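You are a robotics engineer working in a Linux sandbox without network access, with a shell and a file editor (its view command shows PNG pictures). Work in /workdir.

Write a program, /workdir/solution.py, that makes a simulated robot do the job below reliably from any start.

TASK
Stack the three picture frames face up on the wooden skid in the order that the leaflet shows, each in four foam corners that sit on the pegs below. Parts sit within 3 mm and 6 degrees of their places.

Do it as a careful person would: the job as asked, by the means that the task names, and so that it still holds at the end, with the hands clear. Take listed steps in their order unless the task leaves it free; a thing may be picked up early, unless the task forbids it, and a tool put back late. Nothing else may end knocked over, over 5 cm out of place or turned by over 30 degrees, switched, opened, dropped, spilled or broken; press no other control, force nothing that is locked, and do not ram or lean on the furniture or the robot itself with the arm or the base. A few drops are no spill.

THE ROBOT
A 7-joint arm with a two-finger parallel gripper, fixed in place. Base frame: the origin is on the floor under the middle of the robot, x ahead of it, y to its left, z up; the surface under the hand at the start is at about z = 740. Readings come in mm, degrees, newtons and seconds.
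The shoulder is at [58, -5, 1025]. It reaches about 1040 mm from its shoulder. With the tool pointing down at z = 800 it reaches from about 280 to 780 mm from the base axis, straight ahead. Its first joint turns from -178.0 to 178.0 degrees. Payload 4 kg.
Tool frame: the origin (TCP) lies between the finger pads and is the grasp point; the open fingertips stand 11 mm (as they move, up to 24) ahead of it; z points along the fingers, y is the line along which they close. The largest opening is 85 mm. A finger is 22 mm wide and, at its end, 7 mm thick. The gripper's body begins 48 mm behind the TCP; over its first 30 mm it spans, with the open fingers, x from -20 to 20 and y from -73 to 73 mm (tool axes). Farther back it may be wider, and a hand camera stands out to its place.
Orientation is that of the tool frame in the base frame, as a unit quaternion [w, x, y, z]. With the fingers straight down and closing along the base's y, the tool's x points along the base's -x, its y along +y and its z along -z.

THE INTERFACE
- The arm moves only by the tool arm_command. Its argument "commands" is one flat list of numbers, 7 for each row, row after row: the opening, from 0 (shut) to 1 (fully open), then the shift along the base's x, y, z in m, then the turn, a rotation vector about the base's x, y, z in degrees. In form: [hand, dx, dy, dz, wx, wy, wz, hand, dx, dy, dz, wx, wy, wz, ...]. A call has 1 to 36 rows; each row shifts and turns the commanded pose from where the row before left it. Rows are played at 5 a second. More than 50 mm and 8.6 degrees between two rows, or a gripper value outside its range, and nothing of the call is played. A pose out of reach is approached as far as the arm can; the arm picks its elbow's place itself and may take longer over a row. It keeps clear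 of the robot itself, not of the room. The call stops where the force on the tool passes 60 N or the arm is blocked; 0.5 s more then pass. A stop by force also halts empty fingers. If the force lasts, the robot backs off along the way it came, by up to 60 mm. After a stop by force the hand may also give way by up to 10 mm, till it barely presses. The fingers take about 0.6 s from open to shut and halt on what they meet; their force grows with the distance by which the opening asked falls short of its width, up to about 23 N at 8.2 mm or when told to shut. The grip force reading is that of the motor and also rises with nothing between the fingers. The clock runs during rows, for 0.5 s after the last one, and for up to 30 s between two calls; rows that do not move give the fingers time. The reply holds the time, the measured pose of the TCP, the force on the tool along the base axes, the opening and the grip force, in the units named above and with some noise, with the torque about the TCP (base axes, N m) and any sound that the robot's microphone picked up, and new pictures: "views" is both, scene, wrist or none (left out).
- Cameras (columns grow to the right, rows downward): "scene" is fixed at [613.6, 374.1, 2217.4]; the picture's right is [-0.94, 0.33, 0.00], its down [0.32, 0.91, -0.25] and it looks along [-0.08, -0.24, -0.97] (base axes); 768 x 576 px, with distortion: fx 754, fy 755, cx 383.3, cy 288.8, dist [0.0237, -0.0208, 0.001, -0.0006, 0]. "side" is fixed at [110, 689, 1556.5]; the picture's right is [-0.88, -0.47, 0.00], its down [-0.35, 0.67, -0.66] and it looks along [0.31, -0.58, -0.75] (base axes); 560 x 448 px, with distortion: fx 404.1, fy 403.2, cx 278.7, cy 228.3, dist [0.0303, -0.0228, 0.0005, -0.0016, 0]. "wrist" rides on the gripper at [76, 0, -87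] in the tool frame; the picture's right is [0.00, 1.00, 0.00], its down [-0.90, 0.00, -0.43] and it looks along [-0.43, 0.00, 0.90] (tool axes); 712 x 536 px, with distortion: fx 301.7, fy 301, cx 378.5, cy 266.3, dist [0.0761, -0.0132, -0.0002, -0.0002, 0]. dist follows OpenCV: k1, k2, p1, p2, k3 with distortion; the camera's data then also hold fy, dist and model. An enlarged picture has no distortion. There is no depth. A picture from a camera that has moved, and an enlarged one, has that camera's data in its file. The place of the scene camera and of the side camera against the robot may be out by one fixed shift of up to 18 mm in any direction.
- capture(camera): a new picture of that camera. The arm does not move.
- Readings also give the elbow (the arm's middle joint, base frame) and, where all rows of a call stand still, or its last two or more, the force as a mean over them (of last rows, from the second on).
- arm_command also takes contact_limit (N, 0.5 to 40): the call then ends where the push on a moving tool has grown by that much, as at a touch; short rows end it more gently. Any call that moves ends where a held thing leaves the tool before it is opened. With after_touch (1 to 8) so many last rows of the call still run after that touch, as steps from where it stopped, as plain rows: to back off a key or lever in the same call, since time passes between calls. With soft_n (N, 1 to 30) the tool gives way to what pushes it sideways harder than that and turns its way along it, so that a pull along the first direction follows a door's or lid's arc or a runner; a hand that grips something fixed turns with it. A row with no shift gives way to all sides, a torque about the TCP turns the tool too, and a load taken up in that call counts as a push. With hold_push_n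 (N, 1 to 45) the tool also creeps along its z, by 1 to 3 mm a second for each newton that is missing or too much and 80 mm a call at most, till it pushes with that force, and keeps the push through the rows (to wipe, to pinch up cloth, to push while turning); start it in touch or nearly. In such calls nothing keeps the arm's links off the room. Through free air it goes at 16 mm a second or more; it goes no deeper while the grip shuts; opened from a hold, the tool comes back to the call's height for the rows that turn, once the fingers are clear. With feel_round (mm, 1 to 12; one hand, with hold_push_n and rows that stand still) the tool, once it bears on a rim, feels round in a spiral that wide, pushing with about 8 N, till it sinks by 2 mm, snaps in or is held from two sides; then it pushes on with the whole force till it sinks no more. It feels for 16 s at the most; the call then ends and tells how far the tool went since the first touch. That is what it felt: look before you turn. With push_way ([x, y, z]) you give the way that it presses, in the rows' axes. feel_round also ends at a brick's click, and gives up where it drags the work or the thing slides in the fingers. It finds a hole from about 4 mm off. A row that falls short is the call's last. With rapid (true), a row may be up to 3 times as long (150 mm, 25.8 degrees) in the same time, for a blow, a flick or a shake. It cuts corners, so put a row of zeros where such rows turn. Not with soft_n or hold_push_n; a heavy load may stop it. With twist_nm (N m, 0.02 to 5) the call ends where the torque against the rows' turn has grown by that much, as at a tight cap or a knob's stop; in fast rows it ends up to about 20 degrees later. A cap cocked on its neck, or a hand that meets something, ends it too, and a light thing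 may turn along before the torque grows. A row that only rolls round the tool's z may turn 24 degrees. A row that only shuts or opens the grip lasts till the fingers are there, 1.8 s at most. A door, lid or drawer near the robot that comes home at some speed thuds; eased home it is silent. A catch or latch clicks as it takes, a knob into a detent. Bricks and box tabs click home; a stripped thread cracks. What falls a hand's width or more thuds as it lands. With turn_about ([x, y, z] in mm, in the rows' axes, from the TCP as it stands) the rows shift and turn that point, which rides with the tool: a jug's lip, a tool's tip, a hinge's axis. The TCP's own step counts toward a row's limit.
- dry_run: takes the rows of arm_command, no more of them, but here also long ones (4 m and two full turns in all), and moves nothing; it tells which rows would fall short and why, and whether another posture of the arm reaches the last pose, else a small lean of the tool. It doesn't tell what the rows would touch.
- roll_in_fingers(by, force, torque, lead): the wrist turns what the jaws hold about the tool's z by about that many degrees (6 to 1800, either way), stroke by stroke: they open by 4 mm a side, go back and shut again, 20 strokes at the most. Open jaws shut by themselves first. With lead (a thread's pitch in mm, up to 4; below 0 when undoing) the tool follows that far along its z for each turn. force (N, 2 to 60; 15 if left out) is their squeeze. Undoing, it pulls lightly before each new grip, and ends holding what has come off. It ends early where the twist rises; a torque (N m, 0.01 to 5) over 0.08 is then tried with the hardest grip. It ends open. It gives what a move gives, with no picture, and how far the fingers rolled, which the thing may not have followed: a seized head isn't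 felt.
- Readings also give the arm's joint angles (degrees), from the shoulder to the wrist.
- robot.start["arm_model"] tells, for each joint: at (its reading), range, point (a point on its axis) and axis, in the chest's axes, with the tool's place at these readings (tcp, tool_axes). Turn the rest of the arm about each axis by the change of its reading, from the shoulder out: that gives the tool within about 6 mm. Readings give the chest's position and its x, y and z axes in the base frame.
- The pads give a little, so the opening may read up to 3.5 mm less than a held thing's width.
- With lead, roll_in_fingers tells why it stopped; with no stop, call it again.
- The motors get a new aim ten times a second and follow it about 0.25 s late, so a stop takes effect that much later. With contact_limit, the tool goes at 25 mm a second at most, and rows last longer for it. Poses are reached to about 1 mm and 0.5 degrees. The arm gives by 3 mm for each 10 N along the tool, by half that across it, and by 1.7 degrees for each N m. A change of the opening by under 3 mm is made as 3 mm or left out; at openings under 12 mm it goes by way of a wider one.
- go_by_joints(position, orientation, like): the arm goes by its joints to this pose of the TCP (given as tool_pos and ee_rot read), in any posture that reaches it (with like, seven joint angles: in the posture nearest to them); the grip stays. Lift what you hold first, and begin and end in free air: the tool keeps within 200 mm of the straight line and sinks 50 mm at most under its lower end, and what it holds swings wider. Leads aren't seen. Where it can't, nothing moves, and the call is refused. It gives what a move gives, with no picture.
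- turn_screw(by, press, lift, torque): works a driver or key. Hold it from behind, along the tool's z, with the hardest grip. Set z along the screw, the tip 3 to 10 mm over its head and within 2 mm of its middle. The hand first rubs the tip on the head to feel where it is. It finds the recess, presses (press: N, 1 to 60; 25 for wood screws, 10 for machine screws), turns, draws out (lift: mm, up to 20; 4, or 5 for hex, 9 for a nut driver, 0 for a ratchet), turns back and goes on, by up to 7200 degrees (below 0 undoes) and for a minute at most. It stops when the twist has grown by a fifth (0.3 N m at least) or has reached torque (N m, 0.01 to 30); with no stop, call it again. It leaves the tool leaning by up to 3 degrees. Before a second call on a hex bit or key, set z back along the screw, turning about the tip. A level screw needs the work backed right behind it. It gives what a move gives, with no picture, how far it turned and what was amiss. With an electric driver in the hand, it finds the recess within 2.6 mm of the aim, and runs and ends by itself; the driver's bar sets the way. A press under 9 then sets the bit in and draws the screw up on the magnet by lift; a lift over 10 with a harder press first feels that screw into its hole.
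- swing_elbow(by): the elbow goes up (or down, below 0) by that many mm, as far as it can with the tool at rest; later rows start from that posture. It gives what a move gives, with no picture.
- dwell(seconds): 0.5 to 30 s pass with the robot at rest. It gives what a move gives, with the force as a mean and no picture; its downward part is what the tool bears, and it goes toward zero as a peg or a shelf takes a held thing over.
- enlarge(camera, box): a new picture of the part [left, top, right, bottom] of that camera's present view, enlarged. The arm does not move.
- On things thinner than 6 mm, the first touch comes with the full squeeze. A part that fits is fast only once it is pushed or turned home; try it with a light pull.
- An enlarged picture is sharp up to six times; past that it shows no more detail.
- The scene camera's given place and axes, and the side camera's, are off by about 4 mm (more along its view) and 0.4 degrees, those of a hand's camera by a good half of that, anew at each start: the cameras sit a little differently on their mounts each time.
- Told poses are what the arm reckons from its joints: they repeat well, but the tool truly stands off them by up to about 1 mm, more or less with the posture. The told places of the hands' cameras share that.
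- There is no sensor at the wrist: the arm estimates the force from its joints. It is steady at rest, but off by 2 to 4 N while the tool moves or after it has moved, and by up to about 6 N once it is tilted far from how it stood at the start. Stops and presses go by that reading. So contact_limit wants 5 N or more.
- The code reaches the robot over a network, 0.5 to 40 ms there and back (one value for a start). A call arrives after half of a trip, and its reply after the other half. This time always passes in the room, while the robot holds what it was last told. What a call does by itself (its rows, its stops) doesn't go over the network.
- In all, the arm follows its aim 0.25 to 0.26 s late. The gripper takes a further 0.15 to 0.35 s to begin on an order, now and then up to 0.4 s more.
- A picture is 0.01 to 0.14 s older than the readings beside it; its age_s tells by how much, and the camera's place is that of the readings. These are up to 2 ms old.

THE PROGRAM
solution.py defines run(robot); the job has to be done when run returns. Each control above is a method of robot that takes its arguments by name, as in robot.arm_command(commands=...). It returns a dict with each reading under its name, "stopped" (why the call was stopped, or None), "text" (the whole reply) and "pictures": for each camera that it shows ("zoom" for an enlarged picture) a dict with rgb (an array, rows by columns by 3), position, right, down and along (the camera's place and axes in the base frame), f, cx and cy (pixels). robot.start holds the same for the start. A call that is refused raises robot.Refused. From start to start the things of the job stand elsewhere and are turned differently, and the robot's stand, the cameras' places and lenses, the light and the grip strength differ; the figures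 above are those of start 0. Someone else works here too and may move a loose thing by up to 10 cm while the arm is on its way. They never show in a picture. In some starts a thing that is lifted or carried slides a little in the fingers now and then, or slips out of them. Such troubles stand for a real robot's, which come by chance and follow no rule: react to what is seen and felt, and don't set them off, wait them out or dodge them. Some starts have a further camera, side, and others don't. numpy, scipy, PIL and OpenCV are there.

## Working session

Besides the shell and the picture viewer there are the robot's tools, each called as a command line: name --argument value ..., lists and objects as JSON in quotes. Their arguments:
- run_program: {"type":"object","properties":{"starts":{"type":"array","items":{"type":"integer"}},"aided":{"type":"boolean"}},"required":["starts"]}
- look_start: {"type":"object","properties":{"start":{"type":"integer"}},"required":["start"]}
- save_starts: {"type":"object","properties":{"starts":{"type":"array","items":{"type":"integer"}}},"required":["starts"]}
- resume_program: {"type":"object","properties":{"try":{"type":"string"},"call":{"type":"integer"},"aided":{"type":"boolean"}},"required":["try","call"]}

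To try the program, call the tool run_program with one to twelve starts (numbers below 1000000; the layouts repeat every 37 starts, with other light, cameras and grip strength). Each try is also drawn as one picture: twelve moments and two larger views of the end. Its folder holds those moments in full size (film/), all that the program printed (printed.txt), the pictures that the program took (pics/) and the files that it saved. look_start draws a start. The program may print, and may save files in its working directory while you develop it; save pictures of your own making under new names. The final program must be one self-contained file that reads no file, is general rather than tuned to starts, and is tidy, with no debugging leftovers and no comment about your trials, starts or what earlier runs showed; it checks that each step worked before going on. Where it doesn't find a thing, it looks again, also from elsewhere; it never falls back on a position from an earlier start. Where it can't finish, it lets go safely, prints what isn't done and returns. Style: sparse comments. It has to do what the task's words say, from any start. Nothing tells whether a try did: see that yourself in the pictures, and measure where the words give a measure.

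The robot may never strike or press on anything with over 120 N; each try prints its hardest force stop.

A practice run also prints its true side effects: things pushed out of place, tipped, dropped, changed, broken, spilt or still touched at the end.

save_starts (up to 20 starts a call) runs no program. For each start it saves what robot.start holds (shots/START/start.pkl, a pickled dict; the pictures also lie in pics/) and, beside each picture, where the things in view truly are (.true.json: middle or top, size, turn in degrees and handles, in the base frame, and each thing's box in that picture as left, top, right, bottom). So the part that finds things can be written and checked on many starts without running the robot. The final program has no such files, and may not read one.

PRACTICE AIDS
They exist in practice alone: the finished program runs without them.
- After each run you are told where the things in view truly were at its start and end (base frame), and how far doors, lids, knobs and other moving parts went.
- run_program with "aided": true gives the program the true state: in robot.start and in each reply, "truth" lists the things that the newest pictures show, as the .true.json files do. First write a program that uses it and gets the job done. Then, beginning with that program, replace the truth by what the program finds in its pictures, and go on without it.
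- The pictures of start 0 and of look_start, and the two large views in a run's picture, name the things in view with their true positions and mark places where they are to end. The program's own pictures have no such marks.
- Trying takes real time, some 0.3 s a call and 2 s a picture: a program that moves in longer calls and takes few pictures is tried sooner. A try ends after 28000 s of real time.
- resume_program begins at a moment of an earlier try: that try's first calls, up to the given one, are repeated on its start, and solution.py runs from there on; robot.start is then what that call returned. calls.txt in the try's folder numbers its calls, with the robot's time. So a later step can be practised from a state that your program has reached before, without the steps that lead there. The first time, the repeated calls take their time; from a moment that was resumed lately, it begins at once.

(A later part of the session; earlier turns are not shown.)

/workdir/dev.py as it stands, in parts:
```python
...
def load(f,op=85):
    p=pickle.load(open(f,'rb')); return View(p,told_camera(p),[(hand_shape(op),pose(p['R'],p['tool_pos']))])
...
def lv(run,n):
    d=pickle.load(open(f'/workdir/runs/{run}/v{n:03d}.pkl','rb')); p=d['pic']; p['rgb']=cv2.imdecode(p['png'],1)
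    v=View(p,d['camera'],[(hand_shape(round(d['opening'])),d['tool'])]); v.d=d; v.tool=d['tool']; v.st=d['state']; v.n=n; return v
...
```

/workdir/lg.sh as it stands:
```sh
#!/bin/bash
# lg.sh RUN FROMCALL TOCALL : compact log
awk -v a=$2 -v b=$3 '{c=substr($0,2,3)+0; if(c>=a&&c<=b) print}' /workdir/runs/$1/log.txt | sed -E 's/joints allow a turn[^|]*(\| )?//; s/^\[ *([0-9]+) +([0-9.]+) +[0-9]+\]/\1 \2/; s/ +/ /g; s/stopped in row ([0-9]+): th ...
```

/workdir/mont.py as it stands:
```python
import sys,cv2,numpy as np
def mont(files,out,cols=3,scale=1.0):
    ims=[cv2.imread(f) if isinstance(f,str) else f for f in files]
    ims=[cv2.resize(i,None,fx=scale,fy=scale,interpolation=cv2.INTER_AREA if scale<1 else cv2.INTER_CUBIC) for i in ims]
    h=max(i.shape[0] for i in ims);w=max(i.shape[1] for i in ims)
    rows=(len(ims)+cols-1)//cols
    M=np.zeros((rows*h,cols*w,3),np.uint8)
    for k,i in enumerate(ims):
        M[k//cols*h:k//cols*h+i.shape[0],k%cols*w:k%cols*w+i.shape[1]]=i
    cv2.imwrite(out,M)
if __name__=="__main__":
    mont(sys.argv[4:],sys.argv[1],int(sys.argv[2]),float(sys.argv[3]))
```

run_program --starts '[37,39,41,43]' --aided true

```text
start 37: the program ran to its end; ended at 965 s after 478 calls; force stops 0; side effects: none; picture: runs/013_start37/film.png
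truly, at the start (base frame, mm): wooden skid middle [469.0, 17.0, 757.0], turned -92.0 degrees; foam stacking corner middle [330.0, 92.0, 759.0], turned 53.0 degrees; foam stacking corner middle [492.0, -493.0, 759.0], turned 101.0 degrees; foam stacking corner middle [616.0, 37.0, 759.0], turned -174.0 degrees; foam stacking corner middle [358.0, -261.0, 765.0], turned -9.0 degrees; black picture frame middle [382.0, 247.0, 754.0], turned 3.0 degrees; foam stacking corner middle [324.0, -59.0, 759.0], turned 119.0 degrees; foam stacking corner middle [429.0, -244.0, 765.0], turned -90.0 degrees; foam stacking corner middle [509.0, -246.0, 765.0], turned -93.0 degrees; foam stacking corner middle [476.0, -165.0, 765.0], turned 11.0 degrees; red picture frame middle [567.0, 391.0, 754.0], turned -161.0 degrees; foam stacking corner middle [367.0, -157.0, 765.0], turned -41.0 degrees; foam stacking corner middle [596.0, -292.0, 765.0], turned -13.0 degrees; foam stacking corner middle [317.0, -380.0, 763.0], turned -101.0 degrees; foam stacking corner middle [685.0, -423.0, 759.0], turned -31.0 degrees; gold picture frame middle [380.0, 435.0, 754.0], turned 86.0 degrees
truly, at the end (base frame, mm): wooden skid middle [469.0, 17.0, 757.0], turned -92.0 degrees; foam stacking corner middle [524.0, 86.0, 786.0], turned 178.0 degrees; foam stacking corner middle [415.0, -52.0, 848.0], turned -2.0 degrees; foam stacking corner middle [519.0, -58.0, 786.0], turned 88.0 degrees; foam stacking corner middle [415.0, -52.0, 817.0], turned -2.0 degrees; black picture frame middle [470.0, 17.0, 789.0], turned 87.0 degrees; foam stacking corner middle [421.0, 91.0, 786.0], turned -92.0 degrees; foam stacking corner middle [525.0, 86.0, 817.0], turned 178.0 degrees; foam stacking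 corner middle [420.0, 91.0, 817.0], turned -92.0 degrees; foam stacking corner middle [415.0, -52.0, 786.0], turned -3.0 degrees; red picture frame middle [470.0, 17.0, 820.0], turned -93.0 degrees; foam stacking corner middle [519.0, -58.0, 817.0], turned 88.0 degrees; foam stacking corner middle [519.0, -58.0, 848.0], turned 88.0 degrees; foam stacking corner middle [524.0, 86.0, 848.0], turned 178.0 degrees; foam stacking corner middle [420.0, 91.0, 848.0], turned -92.0 degrees; gold picture frame middle [469.0, 17.0, 851.0], turned 88.0 degrees
Setback: the corner slipped out of the fingers.
Setback: the red frame slipped out of the fingers.
Setback: the corner slipped out of the fingers.
Setback: the corner slipped out of the fingers.
Done: the three frames are stacked.
calls 478 clock 964.9 cpu 276 real 1670

start 39: the program ran to its end; ended at 1222 s after 546 calls; force stops 0; side effects: none; picture: runs/013_start39/film.png
truly, at the start (base frame, mm): wooden skid middle [450.0, -37.0, 757.0], turned -87.0 degrees; foam stacking corner middle [391.0, -215.0, 765.0], turned -49.0 degrees; foam stacking corner middle [309.0, -87.0, 759.0], turned -141.0 degrees; foam stacking corner middle [593.0, 7.0, 759.0], turned -87.0 degrees; foam stacking corner middle [697.0, -487.0, 759.0], turned -38.0 degrees; black picture frame middle [377.0, 185.0, 754.0], turned -5.0 degrees; foam stacking corner middle [292.0, -293.0, 764.0], turned -121.0 degrees; foam stacking corner middle [423.0, -295.0, 765.0], turned -88.0 degrees; foam stacking corner middle [513.0, -297.0, 765.0], turned -64.0 degrees; foam stacking corner middle [523.0, -201.0, 765.0], turned 55.0 degrees; red picture frame middle [555.0, 246.0, 754.0], turned -95.0 degrees;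 foam stacking corner middle [326.0, -406.0, 765.0], turned -142.0 degrees; foam stacking corner middle [732.0, -341.0, 759.0], turned -177.0 degrees; foam stacking corner middle [595.0, -216.0, 765.0], turned -1.0 degrees; foam stacking corner middle [429.0, -466.0, 759.0], turned -15.0 degrees; gold picture frame middle [376.0, 407.0, 754.0], turned 66.0 degrees
truly, at the end (base frame, mm): wooden skid middle [450.0, -37.0, 757.0], turned -87.0 degrees; foam stacking corner middle [401.0, -112.0, 786.0], turned 2.0 degrees; foam stacking corner middle [505.0, -106.0, 786.0], turned 93.0 degrees; foam stacking corner middle [499.0, 38.0, 786.0], turned -177.0 degrees; foam stacking corner middle [400.0, -111.0, 848.0], turned 2.0 degrees; black picture frame middle [450.0, -37.0, 789.0], turned -88.0 degrees; foam stacking corner middle [401.0, -112.0, 817.0], turned 3.0 degrees; foam stacking corner middle [500.0, 38.0, 817.0], turned -177.0 degrees; foam stacking corner middle [395.0, 34.0, 817.0], turned -87.0 degrees; foam stacking corner middle [395.0, 33.0, 786.0], turned -87.0 degrees; red picture frame middle [449.0, -36.0, 820.0], turned -88.0 degrees; foam stacking corner middle [504.0, -106.0, 848.0], turned 93.0 degrees; foam stacking corner middle [500.0, 38.0, 848.0], turned -177.0 degrees; foam stacking corner middle [505.0, -106.0, 817.0], turned 92.0 degrees; foam stacking corner middle [395.0, 34.0, 848.0], turned -87.0 degrees; gold picture frame middle [450.0, -36.0, 851.0], turned 92.0 degrees
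Setback: the black frame slipped out of the fingers.
Setback: the corner slipped out of the fingers.
Setback: the corner slipped out of the fingers.
Setback: the corner slipped out of the fingers.
Done: the three frames are stacked.
calls 546 clock 1218.5 cpu 410 real 1948

start 41: the program ran to its end; ended at 6651 s after 2125 calls; force stops 0; side effects: none; picture: runs/013_start41/film.png
truly, at the start (base frame, mm): wooden skid middle [535.0, 37.0, 757.0], turned 2.0 degrees; foam stacking corner middle [367.0, -162.0, 765.0], turned -168.0 degrees; foam stacking corner middle [477.0, -89.0, 765.0], turned -87.0 degrees; foam stacking corner middle [347.0, 12.0, 759.0], turned 116.0 degrees; foam stacking corner middle [565.0, 192.0, 763.0], turned -17.0 degrees; black picture frame middle [403.0, 265.0, 754.0], turned -163.0 degrees; foam stacking corner middle [630.0, -334.0, 763.0], turned -103.0 degrees; foam stacking corner middle [473.0, -195.0, 765.0], turned -88.0 degrees; foam stacking corner middle [543.0, -188.0, 765.0], turned 101.0 degrees; foam stacking corner middle [805.0, -246.0, 759.0], turned 29.0 degrees; red picture frame middle [626.0, 419.0, 754.0], turned -19.0 degrees; foam stacking corner middle [474.0, -308.0, 765.0], turned -69.0 degrees; foam stacking corner middle [504.0, -450.0, 759.0], turned 167.0 degrees; foam stacking corner middle [553.0, -275.0, 765.0], turned 93.0 degrees; foam stacking corner middle [645.0, -236.0, 765.0], turned 48.0 degrees; gold picture frame middle [362.0, 464.0, 753.0], turned -92.0 degrees
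truly, at the end (base frame, mm): wooden skid middle [535.0, 37.0, 757.0], turned 2.0 degrees; foam stacking corner middle [609.0, -13.0, 817.0], turned 91.0 degrees; foam stacking corner middle [464.0, -17.0, 786.0], turned 2.0 degrees; foam stacking corner middle [606.0, 91.0, 786.0], turned -179.0 degrees; foam stacking corner middle [609.0, -13.0, 786.0], turned 92.0 degrees; black picture frame middle [536.0, 37.0, 789.0], turned -179.0 degrees; foam stacking corner middle [464.0, -17.0, 848.0], turned 6.0 degrees; foam stacking corner middle [609.0, -14.0, 848.0], turned 92.0 degrees; foam stacking corner middle [462.0, 87.0, 786.0], turned -89.0 degrees; foam stacking corner middle [606.0, 92.0, 848.0], turned -179.0 degrees; red picture frame middle [536.0, 38.0, 820.0], turned 2.0 degrees; foam stacking corner middle [606.0, 91.0, 817.0], turned -178.0 degrees; foam stacking corner middle [462.0, 88.0, 848.0], turned -89.0 degrees; foam stacking corner middle [464.0, -17.0, 817.0], turned 4.0 degrees; foam stacking corner middle [462.0, 88.0, 817.0], turned -89.0 degrees; gold picture frame middle [501.0, 57.0, 859.0], turned -177.0 degrees
Setback: the corner slipped out of the fingers.
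Setback: the black frame slipped out of the fingers.
Setback: the corner slipped out of the fingers.
Setback: the corner slipped out of the fingers.
Setback: the corner cannot be taken as it lies.
Setback: the corner slipped out of the fingers.
Setback: the gold frame slipped out of the fingers.
Setback: the skid cannot be found.
Setback: the skid cannot be found.
Setback: the skid cannot be found.
Setback: the skid cannot be found.
Setback: the skid cannot be found.
Setback: the skid cannot be found.
Setback: the skid cannot be found.
Setback: the skid cannot be found.
Not done: there were too many setbacks. Not in place: 1 x gold frame
calls 2125 clock 6650.5 cpu 3775 real 9387

start 43: the program ran to its end; ended at 8741 s after 2926 calls; force stops 0; side effects: none; picture: runs/013_start43/film.png
truly, at the start (base frame, mm): wooden skid middle [387.0, 338.0, 757.0], turned -45.0 degrees; foam stacking corner middle [516.0, -31.0, 764.0], turned -99.0 degrees; foam stacking corner middle [620.0, 279.0, 765.0], turned -50.0 degrees; foam stacking corner middle [504.0, 428.0, 759.0], turned 137.0 degrees; foam stacking corner middle [582.0, 367.0, 762.0], turned -148.0 degrees; black picture frame middle [143.0, 475.0, 754.0], turned 120.0 degrees; foam stacking corner middle [276.0, 223.0, 759.0], turned 71.0 degrees; foam stacking corner middle [543.0, 126.0, 765.0], turned -43.0 degrees; foam stacking corner middle [585.0, 187.0, 765.0], turned 120.0 degrees; foam stacking corner middle [744.0, -10.0, 759.0], turned -146.0 degrees; red picture frame middle [223.0, 666.0, 754.0], turned -70.0 degrees; foam stacking corner middle [800.0, 104.0, 759.0], turned -76.0 degrees; foam stacking corner middle [577.0, 55.0, 765.0], turned 106.0 degrees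; foam stacking corner middle [684.0, 61.0, 762.0], turned -76.0 degrees; foam stacking corner middle [690.0, 242.0, 765.0], turned -79.0 degrees; gold picture frame middle [-5.0, 571.0, 752.0], turned -133.0 degrees
truly, at the end (base frame, mm): wooden skid middle [388.0, 338.0, 757.0], turned -45.0 degrees; foam stacking corner middle [402.0, 251.0, 817.0], turned 45.0 degrees; foam stacking corner middle [402.0, 250.0, 786.0], turned 45.0 degrees; foam stacking corner middle [476.0, 324.0, 786.0], turned 135.0 degrees; foam stacking corner middle [301.0, 352.0, 786.0], turned -45.0 degrees; black picture frame middle [389.0, 338.0, 789.0], turned 135.0 degrees; foam stacking corner middle [374.0, 426.0, 786.0], turned -135.0 degrees; foam stacking corner middle [218.0, -8.0, 65.0], turned 21.0 degrees; foam stacking corner middle [477.0, 324.0, 817.0], turned 135.0 degrees; foam stacking corner middle [301.0, 351.0, 848.0], turned -45.0 degrees; red picture frame middle [390.0, 338.0, 820.0], turned -45.0 degrees; foam stacking corner middle [375.0, 426.0, 848.0], turned -135.0 degrees; foam stacking corner middle [301.0, 352.0, 817.0], turned -45.0 degrees; foam stacking corner middle [477.0, 324.0, 848.0], turned 135.0 degrees; foam stacking corner middle [375.0, 426.0, 817.0], turned -135.0 degrees; gold picture frame middle [-5.0, 571.0, 752.0], turned -133.0 degrees
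Setback: the corner slipped out of the fingers.
Setback: the corner slipped out of the fingers.
Setback: the corner slipped out of the fingers.
Setback: there is no clear way.
Setback: no corner can be taken.
Setback: no corner can be taken.
Setback: no corner can be taken.
Setback: the corner is not where it was.
Setback: the corner is not where it was.
Setback: no corner can be taken.
Setback: no corner can be taken.
Setback: no corner can be taken.
Setback: no corner can be taken.
Not done: there were too many setbacks. Not in place: 1 x gold frame, 1 x corner
calls 2699 clock 8741.4 cpu 5350 real 14986
```

```bash
cd /workdir; ls runs/013_start41 | head -5; grep -E "TROUBLE|PRINT|INJECT|loosen" runs/013_start41/log.txt | cut -c1-190 | head -50; echo; grep -E "TROUBLE|PRINT|INJECT|loosen" runs/013_start43/log.txt | cut -c1-190 | head -30
```

```text
calls.txt
film
film.png
log.txt
pics
[  2   13.7     2] INJECT plan {8, 11, 12, 14}
[214  368.7    80] INJECT dropped corner level 8 aim [-31.5   1.9   0. ]
[214  368.7    80] ! TROUBLE in put the corner slipped out of the fingers
[214  368.7    80] PRINT Setback: the corner slipped out of the fingers.
[230  456.8   153] > loosen [<corner [71.8 51.8 31. ] yaw 180.0 tilt 0.0>]
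[246  495.1   163] > loosen [<corner [ 71.8 -51.8  31. ] yaw 90.0 tilt 0.0>]
[260  525.6   173] > loosen [<corner [-71.8 -51.8  31. ] yaw 0.0 tilt 0.0>]
[275  555.3   181] > loosen [<black [ 0.  0. 14.] yaw 0.0 tilt 0.0>]
[284  575.6   184] ! TROUBLE in take the black frame slipped out of the fingers
[284  575.6   184] PRINT Setback: the black frame slipped out of the fingers.
[309  712.7   290] > loosen [<black [ 0.  0. 14.] yaw 0.0 tilt 0.0>]
[402  883.0   316] ! TROUBLE in take the corner slipped out of the fingers
[402  883.0   316] PRINT Setback: the corner slipped out of the fingers.
[540 1155.1   399] INJECT dropped corner level 11 aim [25.6 39.5  0. ]
[540 1155.1   399] ! TROUBLE in put the corner slipped out of the fingers
[540 1155.1   399] PRINT Setback: the corner slipped out of the fingers.
[564 1318.2   543] > loosen [<corner [-71.8 -51.8  62. ] yaw 0.0 tilt 0.0>]
[582 1351.8   550] > loosen [<red [ 0.  0. 45.] yaw 180.0 tilt 0.0>]
[599 1385.8   558] > loosen [<corner [-71.8  51.8  31. ] yaw -90.0 tilt 0.0>]
[616 1419.8   568] > loosen [<corner [71.8 51.8 31. ] yaw 180.0 tilt 0.0>]
[632 1451.8   577] > loosen [<corner [ 71.8 -51.8  31. ] yaw 90.0 tilt 0.0>]
[651 1486.7   589] PRINT Setback: the corner cannot be taken as it lies.
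[838 1841.4   654] INJECT dropped corner level 12 aim [-14.8  16.    0. ]
[838 1841.4   654] ! TROUBLE in put the corner slipped out of the fingers
[838 1841.4   654] PRINT Setback: the corner slipped out of the fingers.
[916 2084.9   797] INJECT dropped gold level 14 aim [-55.6  27.    0. ]
[916 2084.9   797] ! TROUBLE in put the gold frame slipped out of the fingers
[916 2084.9   797] PRINT Setback: the gold frame slipped out of the fingers.
[1060 2638.0  1163] ! TROUBLE in check_stack the skid cannot be found
[1060 2638.0  1163] ! TROUBLE in take_stock the skid cannot be found
[1060 2638.0  1163] PRINT Setback: the skid cannot be found.
[1216 3315.9  1633] ! TROUBLE in check_stack the skid cannot be found
[1216 3315.9  1633] ! TROUBLE in take_stock the skid cannot be found
[1216 3315.9  1633] PRINT Setback: the skid cannot be found.
[1365 3903.6  2026] ! TROUBLE in check_stack the skid cannot be found
[1365 3903.6  2026] ! TROUBLE in take_stock the skid cannot be found
[1365 3903.6  2026] PRINT Setback: the skid cannot be found.
[1527 4479.8  2386] ! TROUBLE in check_stack the skid cannot be found
[1527 4479.8  2386] ! TROUBLE in take_stock the skid cannot be found
[1527 4479.8  2386] PRINT Setback: the skid cannot be found.
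[1676 5012.5  2723] ! TROUBLE in check_stack the skid cannot be found
[1676 5012.5  2723] ! TROUBLE in take_stock the skid cannot be found
[1676 5012.5  2723] PRINT Setback: the skid cannot be found.
[1825 5537.2  3057] ! TROUBLE in check_stack the skid cannot be found
[1825 5537.2  3057] ! TROUBLE in take_stock the skid cannot be found
[1825 5537.2  3057] PRINT Setback: the skid cannot be found.
[1976 6116.3  3435] ! TROUBLE in check_stack the skid cannot be found
[1976 6116.3  3435] ! TROUBLE in take_stock the skid cannot be found
[1976 6116.3  3435] PRINT Setback: the skid cannot be found.
[2124 6646.5  3775] ! TROUBLE in check_stack the skid cannot be found

[  2    2.6     2] INJECT plan {8, 1, 13, 6}
[ 95  232.6   138] INJECT dropped corner level 1 aim [-57.8  42.8   0. ]
[ 95  232.6   138] ! TROUBLE in put the corner slipped out of the fingers
[ 95  232.6   138] PRINT Setback: the corner slipped out of the fingers.
[234  555.6   275] INJECT dropped corner level 6 aim [-10.3  77.4   0. ]
[234  555.6   275] ! TROUBLE in put the corner slipped out of the fingers
[234  555.6   275] PRINT Setback: the corner slipped out of the fingers.
[491 1514.7   903] INJECT dropped corner level 8 aim [-46.5 -13.3  -0. ]
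[491 1514.7   903] ! TROUBLE in put the corner slipped out of the fingers
[491 1514.7   903] PRINT Setback: the corner slipped out of the fingers.
[705 2289.1  1422] PRINT Setback: there is no clear way.
[1069 3421.9  2062] ! TROUBLE in choose no corner can be taken
[1069 3421.9  2062] PRINT Setback: no corner can be taken.
[1277 4081.4  2466] ! TROUBLE in choose no corner can be taken
[1277 4081.4  2466] PRINT Setback: no corner can be taken.
[1476 4731.5  2866] ! TROUBLE in choose no corner can be taken
[1476 4731.5  2866] PRINT Setback: no corner can be taken.
[1702 5400.8  3233] PRINT Setback: the corner is not where it was.
[1894 6028.0  3620] PRINT Setback: the corner is not where it was.
[2098 6695.6  4036] ! TROUBLE in choose no corner can be taken
[2098 6695.6  4036] PRINT Setback: no corner can be taken.
[2291 7359.1  4460] ! TROUBLE in choose no corner can be taken
[2291 7359.1  4460] PRINT Setback: no corner can be taken.
[2502 8098.3  4948] ! TROUBLE in choose no corner can be taken
[2502 8098.3  4948] PRINT Setback: no corner can be taken.
[2698 8736.9  5350] ! TROUBLE in choose no corner can be taken
[2698 8736.9  5350] PRINT Setback: no corner can be taken.
[2699 8741.4  5350] PRINT Not done: there were too many setbacks. Not in place: 1 x gold frame, 1 x corner
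[2699 8741.4  5350] PRINT calls 2699 clock 8741.4 cpu 5350 real 14986
```

```bash
cd /workdir; ./lg.sh 013_start41 916 945 | grep -v " \. " | cut -c1-170 | head -50; echo ....; ./lg.sh 013_start41 1050 1061 | grep -v " \. " | cut -c1-170; echo; ./lg.sh 013_start43 234 492 | grep -E "NEW|GONE|now|> take|> put|choose|INJECT" | cut -c1-190 | head -40
```

```text
916 2084.9 INJECT dropped gold level 14 aim [-55.6 27. 0. ]
916 2084.9 ! TROUBLE in put the gold frame slipped out of the fingers
916 2084.9 PRINT Setback: the gold frame slipped out of the fingers.
916 2084.9 > take_stock
918 2087.8 > look_around [491.9 141. 928.5]
919 2090.9 > scan
920 2090.9 > inspect F [[460.2 231.2 743. ]] 150
921 2090.9 best tumbled_fits v 323 F sup 0.17 share 0.90 [415.3 280.9 761.4] yaw -91.6 tilt 13.0
921 2090.9 best tumbled_fits v 323 F sup 0.10 share 0.28 [328.2 114.7 818.1] yaw 25.2 tilt 56.4
921 2090.9 < inspect False
921 2090.9 missing {'gold': 1} 
922 2111.9 > scan
923 2111.9 fit measure_stack v 324 sup 0.29 share 0.45 [532.9 37. 768.3] yaw 1.4 tilt 0.4 d [-1.5 0. 1.3 -0.4 -0.1 -0.2]
923 2111.9 fit measure_stack v 324 sup 0.29 share 0.45 [532.9 37. 768.4] yaw 1.4 tilt 0.4 d [-1.5 0. 1.4 -0.4 -0.1 -0.2]
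923 2111.9 fit measure_stack v 324 sup 0.12 share 0.44 [536.8 48.3 767.1] yaw -6.7 tilt 0.1 d [-0.6 -0.6 0.1 -0. -0. 0.8]
923 2111.9 fit measure_stack v 324 sup 0.11 share 0.41 [491.3 21.2 767.7] yaw -89.2 tilt 0.1 d [-4. 2.3 0.7 0.1 -0. -0.8]
923 2111.9 fit measure_stack v 324 sup 0.09 share 0.40 [491.7 18. 766.4] yaw 88.6 tilt 0.0 d [-0.7 -0.9 -0.6 -0. 0. -0. ]
923 2111.9 > inspect F [[526.4 43.9 743. ]] 150
924 2111.9 best tumbled_fits v 325 F sup 0.06 share 0.57 [ 506.2 -105.2 742.3] yaw 174.6 tilt 2.8
924 2111.9 best tumbled_fits v 325 F sup 0.23 share 0.13 [573.4 -23.4 830.2] yaw 65.0 tilt 57.5
924 2111.9 < inspect False
924 2111.9 missing {'gold': 1} 
925 2137.9 > scan
926 2137.9 > inspect F [[433.8 222.2 743. ]] 150
927 2137.9 best tumbled_fits v 327 F sup 0.17 share 0.85 [407.2 284.9 733.6] yaw -90.4 tilt 2.0
927 2137.9 best tumbled_fits v 327 F sup 0.13 share 0.23 [476.9 96.3 835.9] yaw 26.8 tilt 67.4
927 2137.9 < inspect False
927 2137.9 missing {'gold': 1} 
929 2159.2 > scan
931 2159.2 best find_corner v 329 C sup 0.37 share 0.68 [277.5 149.2 746. ] yaw 98.1 tilt 0.2
931 2159.2 fit measure_stack v 328 sup 0.32 share 0.47 [534.8 37. 767.2] yaw 1.7 tilt 0.2 d [ 0.4 0.1 0.2 -0.2 -0.1 0.1]
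931 2159.2 fit measure_stack v 328 sup 0.33 share 0.47 [534.8 37. 767.2] yaw 1.7 tilt 0.2 d [ 0.4 0.1 0.2 -0.2 -0.1 0.1]
931 2159.2 fit measure_stack v 328 sup 0.14 share 0.43 [513.8 38.4 766.6] yaw 13.7 tilt 0.0 d [ 3.5 1.5 -0.4 0. 0. 0.1]
931 2159.2 fit measure_stack v 328 sup 0.09 share 0.46 [540.9 29.8 766.8] yaw 82.0 tilt 0.0 d [ 0.6 -1.2 -0.2 0. 0. -0.5]
931 2159.2 fit measure_stack v 328 sup 0.16 share 0.47 [554.6 35.4 768. ] yaw -88.1 tilt 0.1 d [-0.7 -1.6 1. 0. 0.1 0.4]
931 2159.2 > inspect F [[521.2 45.5 743. ]] 150
932 2159.2 best tumbled_fits v 330 F sup 0.28 share 0.41 [379. 2.2 746.4] yaw -83.6 tilt 24.1
932 2159.2 best tumbled_fits v 330 F sup 0.39 share 0.20 [502.2 4.5 835.1] yaw -18.7 tilt 61.1
932 2159.2 < inspect False
932 2159.2 missing {'gold': 1} 
933 2184.3 > scan
935 2184.3 best find_corner v 332 C sup 0.19 share 0.20 [438.4 38.8 744.5] yaw 89.6 tilt 2.8
936 2184.3 best find_corner v 333 C sup 0.35 share 0.71 [267.5 75.5 742.6] yaw -7.2 tilt 3.0
936 2184.3 > inspect F [[481.7 262.9 743. ]] 150
937 2184.3 best tumbled_fits v 334 F sup 0.13 share 0.90 [432.4 255.7 743.8] yaw -1.2 tilt 3.0
937 2184.3 best tumbled_fits v 334 F sup 0.53 share 0.23 [474.5 154. 807.7] yaw 4.8 tilt 62.9
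937 2184.3 < inspect False
937 2184.3 missing {'gold': 1} 
937 2184.3 > survey
938 2204.4 > scan
....

234 555.6 INJECT dropped corner level 6 aim [-10.3 77.4 0. ]
234 555.6 > take_stock
239 562.6 missing {'corner': 1} NEW <corner? [355.2 385.5 825.8] yaw 105.5 tilt 67.9>
244 588.4 missing {'corner': 1} NEW <corner? [276.4 22.1 771.2] yaw 29.0 tilt 90.0>
248 618.6 now <corner?? [337.5 371.4 823.4] yaw 151.9 tilt 69.2>
251 618.6 missing {'corner': 1} GONE <corner? [276.4 22.1 771.2] yaw 29.0 tilt 90.0> NEW <corner? [512.3 494.3 773.6] yaw -34.8 tilt 51.9>
257 660.4 missing {'corner': 1} GONE <corner?? [337.5 371.4 823.4] yaw 151.9 tilt 69.2> <corner? [512.3 494.3 773.6] yaw -34.8 tilt 51.9> 
261 676.1 missing {'corner': 1} NEW <corner? [525.9 476.6 781.8] yaw -72.2 tilt 54.0>
264 701.5 now <corner?? [533.3 477.7 783.8] yaw -63.4 tilt 62.5>
273 728.5 now <corner??? [515.6 493.3 777. ] yaw -133.3 tilt 58.2>
294 780.0 missing {'corner': 1} GONE <corner??? [515.6 493.3 777. ] yaw -133.3 tilt 58.2> 
305 836.3 missing {'corner': 1} NEW <corner? [885.1 23.7 769.2] yaw 44.7 tilt 83.8> <corner? [961.3 99. 767.5] yaw 111.9 tilt 83.8>
365 1105.2 missing {'corner': 1} GONE <corner? [885.1 23.7 769.2] yaw 44.7 tilt 83.8> 
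386 1222.6 now <corner?? [961.3 99. 767.5] yaw 111.9 tilt 83.8>
391 1250.4 missing {'corner': 1} GONE <corner?? [961.3 99. 767.5] yaw 111.9 tilt 83.8> 
405 1290.5 missing {'corner': 1} NEW <corner? [-227.7 733.1 787.4] yaw -171.2 tilt 67.9>
433 1406.5 > choose corner [[ 71.8 -51.8 31. ] yaw 90.0 tilt 0.0]
433 1406.5 < choose [<corner [692.1 240.5 745.3] yaw -79.7 tilt 0.5>, <plan w48.0 o64.0 c0.0 lean 1 roll 78 slot [ 71.8 -51.8 31. ]>, [[ 71.8 -51.8 31. ] yaw 90.0 tilt 0.0]]
437 1415.7 > take <corner [691.2 240.8 745.5] yaw -79.6 tilt 0.3> [[-14. 0. 28.3] yaw 180.0 tilt 180.0, 48.0, 64.0] [688.5 254.6 773.7] yaw 100.4 tilt 179.7
442 1427.5 > put [ 71.8 -51.8 31. ] yaw 90.0 tilt 0.0
456 1447.6 > choose corner [[71.8 51.8 31. ] yaw 180.0 tilt 0.0]
456 1447.6 < choose [<corner [578. 54. 745.] yaw 106.0 tilt 0.6>, <plan w48.0 o64.0 c0.0 lean 1 roll 102 slot [71.8 51.8 31. ]>, [[71.8 51.8 31. ] yaw 180.0 tilt 0.0]]
459 1453.0 > take <corner [577.7 54.8 745.6] yaw 105.7 tilt 0.2> [[-14. 0. 28.3] yaw 0.0 tilt 180.0, 48.0, 64.0] [581.5 41.4 774. ] yaw 105.7 tilt 179.8
464 1465.3 > put [71.8 51.8 31. ] yaw 180.0 tilt 0.0
475 1483.6 > choose corner [[-71.8 51.8 31. ] yaw -90.0 tilt 0.0]
475 1483.6 < choose [<corner [517.9 -30.6 743.9] yaw -99.0 tilt 8.1>, <plan w48.0 o64.0 c0.0 lean 5 roll -97 slot [-71.8 51.8 31. ]>, [[-71.8 51.8 31. ] yaw -90.0 tilt 0.0]]
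479 1491.3 > take <corner [518.9 -30.4 744.7] yaw -98.9 tilt 8.5> [[-14.9 0. 28.3] yaw 0.0 tilt 175.0, 48.0, 64.0] [518.2 -18.7 774.5] yaw -99.4 tilt 174.7
484 1504.1 > put [-71.8 51.8 31. ] yaw -90.0 tilt 0.0
491 1514.7 INJECT dropped corner level 8 aim [-46.5 -13.3 -0. ]
491 1514.7 > take_stock
2340 7565.2 now <corner??? [-60. 511.5 785.3] yaw 136.8 tilt 90.9>
2349 7583.1 missing {'corner': 1} GONE <corner??? [-60. 511.5 785.3] yaw 136.8 tilt 90.9> 
2437 7876.2 missing {'corner': 1} NEW <corner? [253. -66.1 768.2] yaw -176.0 tilt 90.1>
2445 7900.6 missing {'corner': 1} GONE <corner? [253. -66.1 768.2] yaw -176.0 tilt 90.1> 
2472 8003.0 missing {'corner': 1} NEW <corner? [-227. 736.3 782.2] yaw -174.7 tilt 68.0>
2502 8098.3 > choose corner [[-71.8 51.8 62. ] yaw -90.0 tilt 0.0]
2502 8098.3 ! TROUBLE in choose no corner can be taken
2502 8098.3 > take_stock
2506 8109.4 missing {'corner': 1} GONE <corner? [-227. 736.3 782.2] yaw -174.7 tilt 68.0> 
2516 8137.4 missing {'corner': 1} NEW <corner? [530.8 473.3 784. ] yaw -66.8 tilt 56.8>
```

View /workdir/runs/013_start43/film.png

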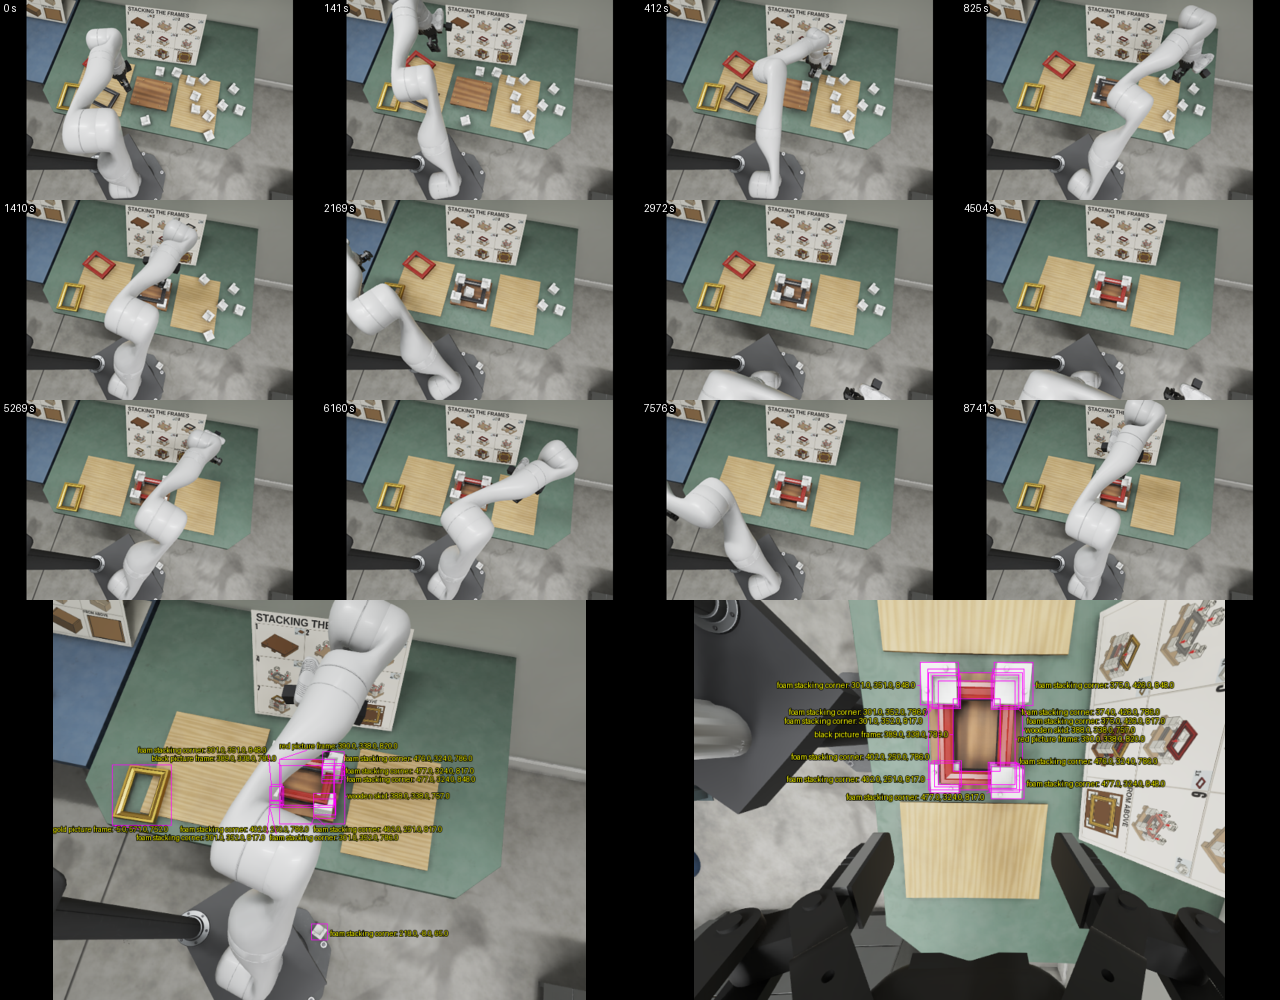

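```bash
cd /workdir; ./lg.sh 013_start43 86 150 | grep -vE "fit |best|inspect|> scan" | cut -c1-190 | head -60; ./lg.sh 013_start43 0 86 | grep -E "missing|inspect" | cut -c1-120 | tail -22
```

```text
86 218.1 . a 4 [289.3 217.8 767.3] F [1.1, 0.1, 2.7] op 52.5 0.1 [ 43 33 0 131 -2 17 -61] 
87 219.9 . a 4 [289.3 217.8 767.4] F [0.8, 0.1, 2.8] op 47.6 7.4 [ 43 33 0 131 -2 17 -61] 
88 221.4 . a 5 [290. 217.5 827.7] F [1.3, 0.5, -2.0] op 47.6 7.6 [ 43 23 0 128 -1 29 -61] 
88 221.4 > put [ 71.8 -51.8 0. ] yaw 90.0 tilt 0.0
89 226.8 . a 24 [396.5 403.8 850.4] F [2.6, -0.9, -0.6] op 47.6 7.8 [ 27 47 -41 85 33 60 59] 
91 226.8 > press_home [374.2 425.3 766.7] yaw -135.2 tilt 0.1
92 228.0 . a 2 [397.2 403.5 860.6] F [2.2, 2.6, -0.2] op 47.6 6.9 [ 27 47 -41 84 33 61 59] 
93 229.7 . a 6 [389.2 247.7 860.3] F [1.0, 2.6, -0.5] op 47.6 7.4 [ 7 36 -44 108 32 50 68] 
94 231.2 . a 5 [384.7 309.2 861. ] F [2.8, 0.1, -0.6] op 64.0 0.0 [ 16 39 -43 101 32 53 63] 
95 232.6 . a 4 [384.8 309. 861.2] F [2.8, 0.3, -0.6] op 64.0 0.0 [ 16 39 -43 101 32 53 63] 
95 232.6 INJECT dropped corner level 1 aim [-57.8 42.8 0. ]
95 232.6 ! TROUBLE in put the corner slipped out of the fingers
95 232.6 PRINT Setback: the corner slipped out of the fingers.
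95 232.6 > take_stock
96 233.7 . a 3 [384.6 308.8 921.3] F [2.2, 1.8, 0.8] op 64.0 0.0 [ 13 34 -46 96 27 62 66] 
97 235.4 . a 4 [384.6 308.9 921.2] F [2.4, 1.6, 0.8] op 85.3 0.1 [ 13 34 -46 96 27 62 66] 
97 235.4 > look_around [384.8 309. 861.2]
98 236.9 . a 5 [ 423.5 266.3 1010.4] F [1.4, 1.2, 0.5] op 85.3 0.1 [ -3 32 -54 84 16 76 83] 
99 238.1 . a 3 [ 423.7 266.2 1054.4] F [2.0, 0.5, -1.0] op 85.3 0.2 [ -3 30 -55 78 15 83 84] 
100 241.1 . go_by 0 [ 423.5 266.2 1054.6] F [1.1, 2.2, 1.4] op 85.3 0.0 [ 28 21 -2 79 -9 82 105] 
101 242.3 . a 3 [ 424.3 265.8 1010.4] F [2.6, 1.5, 0.1] op 85.3 0.1 [ 28 23 -3 85 -9 75 106] 
106 242.3 missing {'corner': 1} NEW <corner? [394.3 261.9 802.1] yaw -60.5 tilt 175.7> <corner? [536.2 468.5 783.2] yaw -72.2 tilt 56.1>
107 297.1 . a 32 [ 298.5 260.1 1016.9] F [3.3, -0.1, -0.8] op 85.3 0.1 [ 67 -1 5 118 21 52 -127] 
108 297.1 > locate <corner? [394.3 261.9 802.1] yaw -60.5 tilt 175.7>
109 297.1 now <corner?? [394.5 256.5 771.9] yaw -151.0 tilt 9.7>
114 297.1 missing {'corner': 1} GONE <corner?? [394.5 256.5 771.9] yaw -151.0 tilt 9.7> <corner? [536.2 468.5 783.2] yaw -72.2 tilt 56.1> NEW <corner? [394.4 256.5 772.7] yaw -151.0 tilt 9.7
115 348.6 . a 34 [ 367.4 350.7 1036.2] F [2.1, 2.8, 1.4] op 85.3 0.0 [ 48 26 -13 76 16 84 88] 
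116 348.6 > locate <corner? [394.4 256.5 772.7] yaw -151.0 tilt 9.7>
117 348.6 now <corner [394. 256.9 771.8] yaw -151.0 tilt 10.1>
117 348.6 missing {} GONE <corner? [515.2 484.6 771.6] yaw 15.8 tilt 43.6> 
117 348.6 > check_stack
118 365.9 . a 7 [ 429. 297.6 1004.1] F [1.7, 0.8, 0.8] op 85.3 0.0 [ 24 27 -13 81 -4 75 101] 
120 365.9 < check_stack True
120 365.9 > choose corner [[ 71.8 -51.8 0. ] yaw 90.0 tilt 0.0]
120 365.9 < choose [<corner [394. 256.9 771.8] yaw -151.0 tilt 10.1>, <plan w48.0 o64.0 c0.0 lean 5 roll 79 slot [ 71.8 -51.8 0. ]>, [[ 71.8 -51.8 0. ] yaw 90.0 tilt 0.0]]
121 369.6 . a 4 [ 428.8 297.8 1004.4] F [1.6, 0.7, 0.4] op 64.0 0.0 [ 24 27 -13 81 -4 75 101] 
122 371.3 . a 6 [390.9 272.6 867. ] F [2.8, 1.9, 1.2] op 64.0 0.2 [ 34 31 -5 100 1 53 80] 
123 371.3 > locate <corner [394. 256.9 771.8] yaw -151.0 tilt 10.1>
124 371.3 > take <corner [394.2 256.4 772.5] yaw -151.1 tilt 10.1> [[ 0. -12.2 28.1] yaw -90.0 tilt 170.0, 48.0, 64.0] [388.3 271.8 798.4] yaw 118.8 tilt 174.9
125 375.6 . a 2 [390.9 273. 868.1] F [2.0, 1.9, 0.8] op 64.0 0.1 [ 34 32 -5 100 1 54 79] 
126 379.2 . a 15 [388.2 271.4 798. ] F [2.0, -0.6, 2.1] op 64.0 0.0 [ 35 38 -4 104 1 42 80] 
127 380.9 . a 4 [388.1 271.4 798.9] F [2.1, -0.2, 1.2] op 52.0 0.0 [ 35 38 -4 104 1 43 80] 
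128 382.4 . a 4 [388.1 271.4 799. ] F [2.4, -0.1, 1.3] op 47.6 8.1 [ 35 38 -4 104 1 43 80] 
129 383.9 . a 5 [388.7 272. 858.7] F [1.4, 1.6, -2.1] op 47.6 7.4 [ 35 32 -5 101 1 52 79] 
129 383.9 > put [ 71.8 -51.8 0. ] yaw 90.0 tilt 0.0
130 385.7 . a 6 [396.9 401.7 849. ] F [2.4, 1.7, -0.3] op 47.6 7.7 [ 36 41 -12 87 -2 52 90] 
132 385.7 > press_home [374.2 425.3 767.3] yaw -135.2 tilt 0.2
133 387.4 . a 4 [366. 434.1 853.1] F [3.1, 1.3, 0.8] op 47.6 7.4 [ 42 41 -12 86 -2 53 85] 
134 389.9 . a 10 [366.1 433.6 809.3] F [1.2, 0.9, 2.6] op 47.6 7.1 [ 42 45 -12 88 -1 47 85] 
136 391.7 . a 6 [366.3 434.1 797.7] F [1.6, 1.5, 4.3] op 47.6 8.0 [ 42 46 -12 88 -1 45 85] 
136 391.7 < press_home True
136 391.7 > let_go
137 393.4 . a 4 [366.1 434.1 796. ] F [2.7, 1.6, 0.9] op 64.0 0.0 [ 42 46 -12 88 -1 45 85] 
138 394.9 . a 5 [369.3 430.1 849.6] F [3.3, 2.3, -1.9] op 64.0 0.0 [ 41 42 -13 86 -1 52 85] 
138 394.9 < let_go <corner [374.4 425.5 766.9] yaw -134.8 tilt 0.2>
139 396.0 . a 3 [397.4 402.9 850. ] F [2.1, 0.5, -0.3] op 64.0 0.0 [ 36 42 -14 86 -1 53 89] 
140 396.0 > add_to_stack <corner [374.4 425.5 766.9] yaw -134.8 tilt 0.2> [ 71.8 -51.8 0. ] yaw 90.0 tilt 0.0
140 396.0 > choose corner [[71.8 51.8 0. ] yaw 180.0 tilt 0.0]
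140 396.0 < choose [<corner [585.2 363.5 743.4] yaw -148.5 tilt 8.0>, <plan w48.0 o64.0 c0.0 lean 2 roll -95 slot [71.8 51.8 0. ]>, [[71.8 51.8 0. ] yaw 180.0 tilt 0.0]]
141 404.3 . a 30 [576.6 375.1 838.1] F [1.9, 1.2, 1.0] op 64.0 0.1 [ 50 58 37 59 -35 72 -75] 
14 4.2 missing {'black': 1, 'red': 1, 'gold': 1, 'corner': 8} NEW <corner [620.1 276. 742.7] yaw -50.2 tilt 0.4> <corner
24 15.3 missing {'black': 1, 'red': 1, 'gold': 1, 'corner': 2} NEW <corner [681.3 59.8 740.1] yaw -76.2 tilt 5.8> <corne
28 63.7 missing {'black': 1, 'red': 1, 'gold': 1} 
31 90.1 missing {'black': 1, 'red': 1, 'gold': 1} 
34 98.5 > inspect F [[702.3 -73.3 743. ]] 150
35 98.5 < inspect False
35 98.5 missing {'black': 1, 'red': 1, 'gold': 1} 
38 111.2 > inspect F [[676. 194.9 743. ]] 150
39 111.2 < inspect False
39 111.2 missing {'black': 1, 'red': 1, 'gold': 1} 
42 128.3 > inspect F [[542.9 426.6 743. ]] 150
43 128.3 < inspect False
43 128.3 missing {'black': 1, 'red': 1, 'gold': 1} 
46 141.1 > inspect F [[327.7 586.9 743. ]] 150
47 141.1 < inspect False
47 141.1 missing {'black': 1, 'gold': 1} NEW <red [228.4 668.5 747.1] yaw 110.3 tilt 0.6>
51 154.9 missing {} NEW <black [144.3 479.3 747. ] yaw 119.9 tilt 1.1> <gold [ -3.1 574.7 744.4] yaw 47.1 tilt 3.3>
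```

```bash
cd /workdir; ls runs/013_start43/film; python3 - <<'E'
from dev import *
fs=sorted(glob.glob('runs/013_start43/film/*'))
ims=[cv2.imread(f) for f in fs[2:4]]+[lv('013_start43',n).rgb[:,:,::-1].copy() for n in [max(int(f[-7:-4]) for f in glob.glob('runs/013_start43/v[0-9][0-9][0-9].pkl') if pickle.load(open(f,'rb'))['call']<=239)-k for k in (1,0)]]
mont([cv2.resize(i,(640,480)) for i in ims],'v/a.png',4,.62)
E
```

```text
00_0s.png
01_141s.png
02_412s.png
03_825s.png
04_1410s.png
05_2169s.png
06_2972s.png
07_4504s.png
08_5269s.png
09_6160s.png
10_7576s.png
11_8741s.png
```

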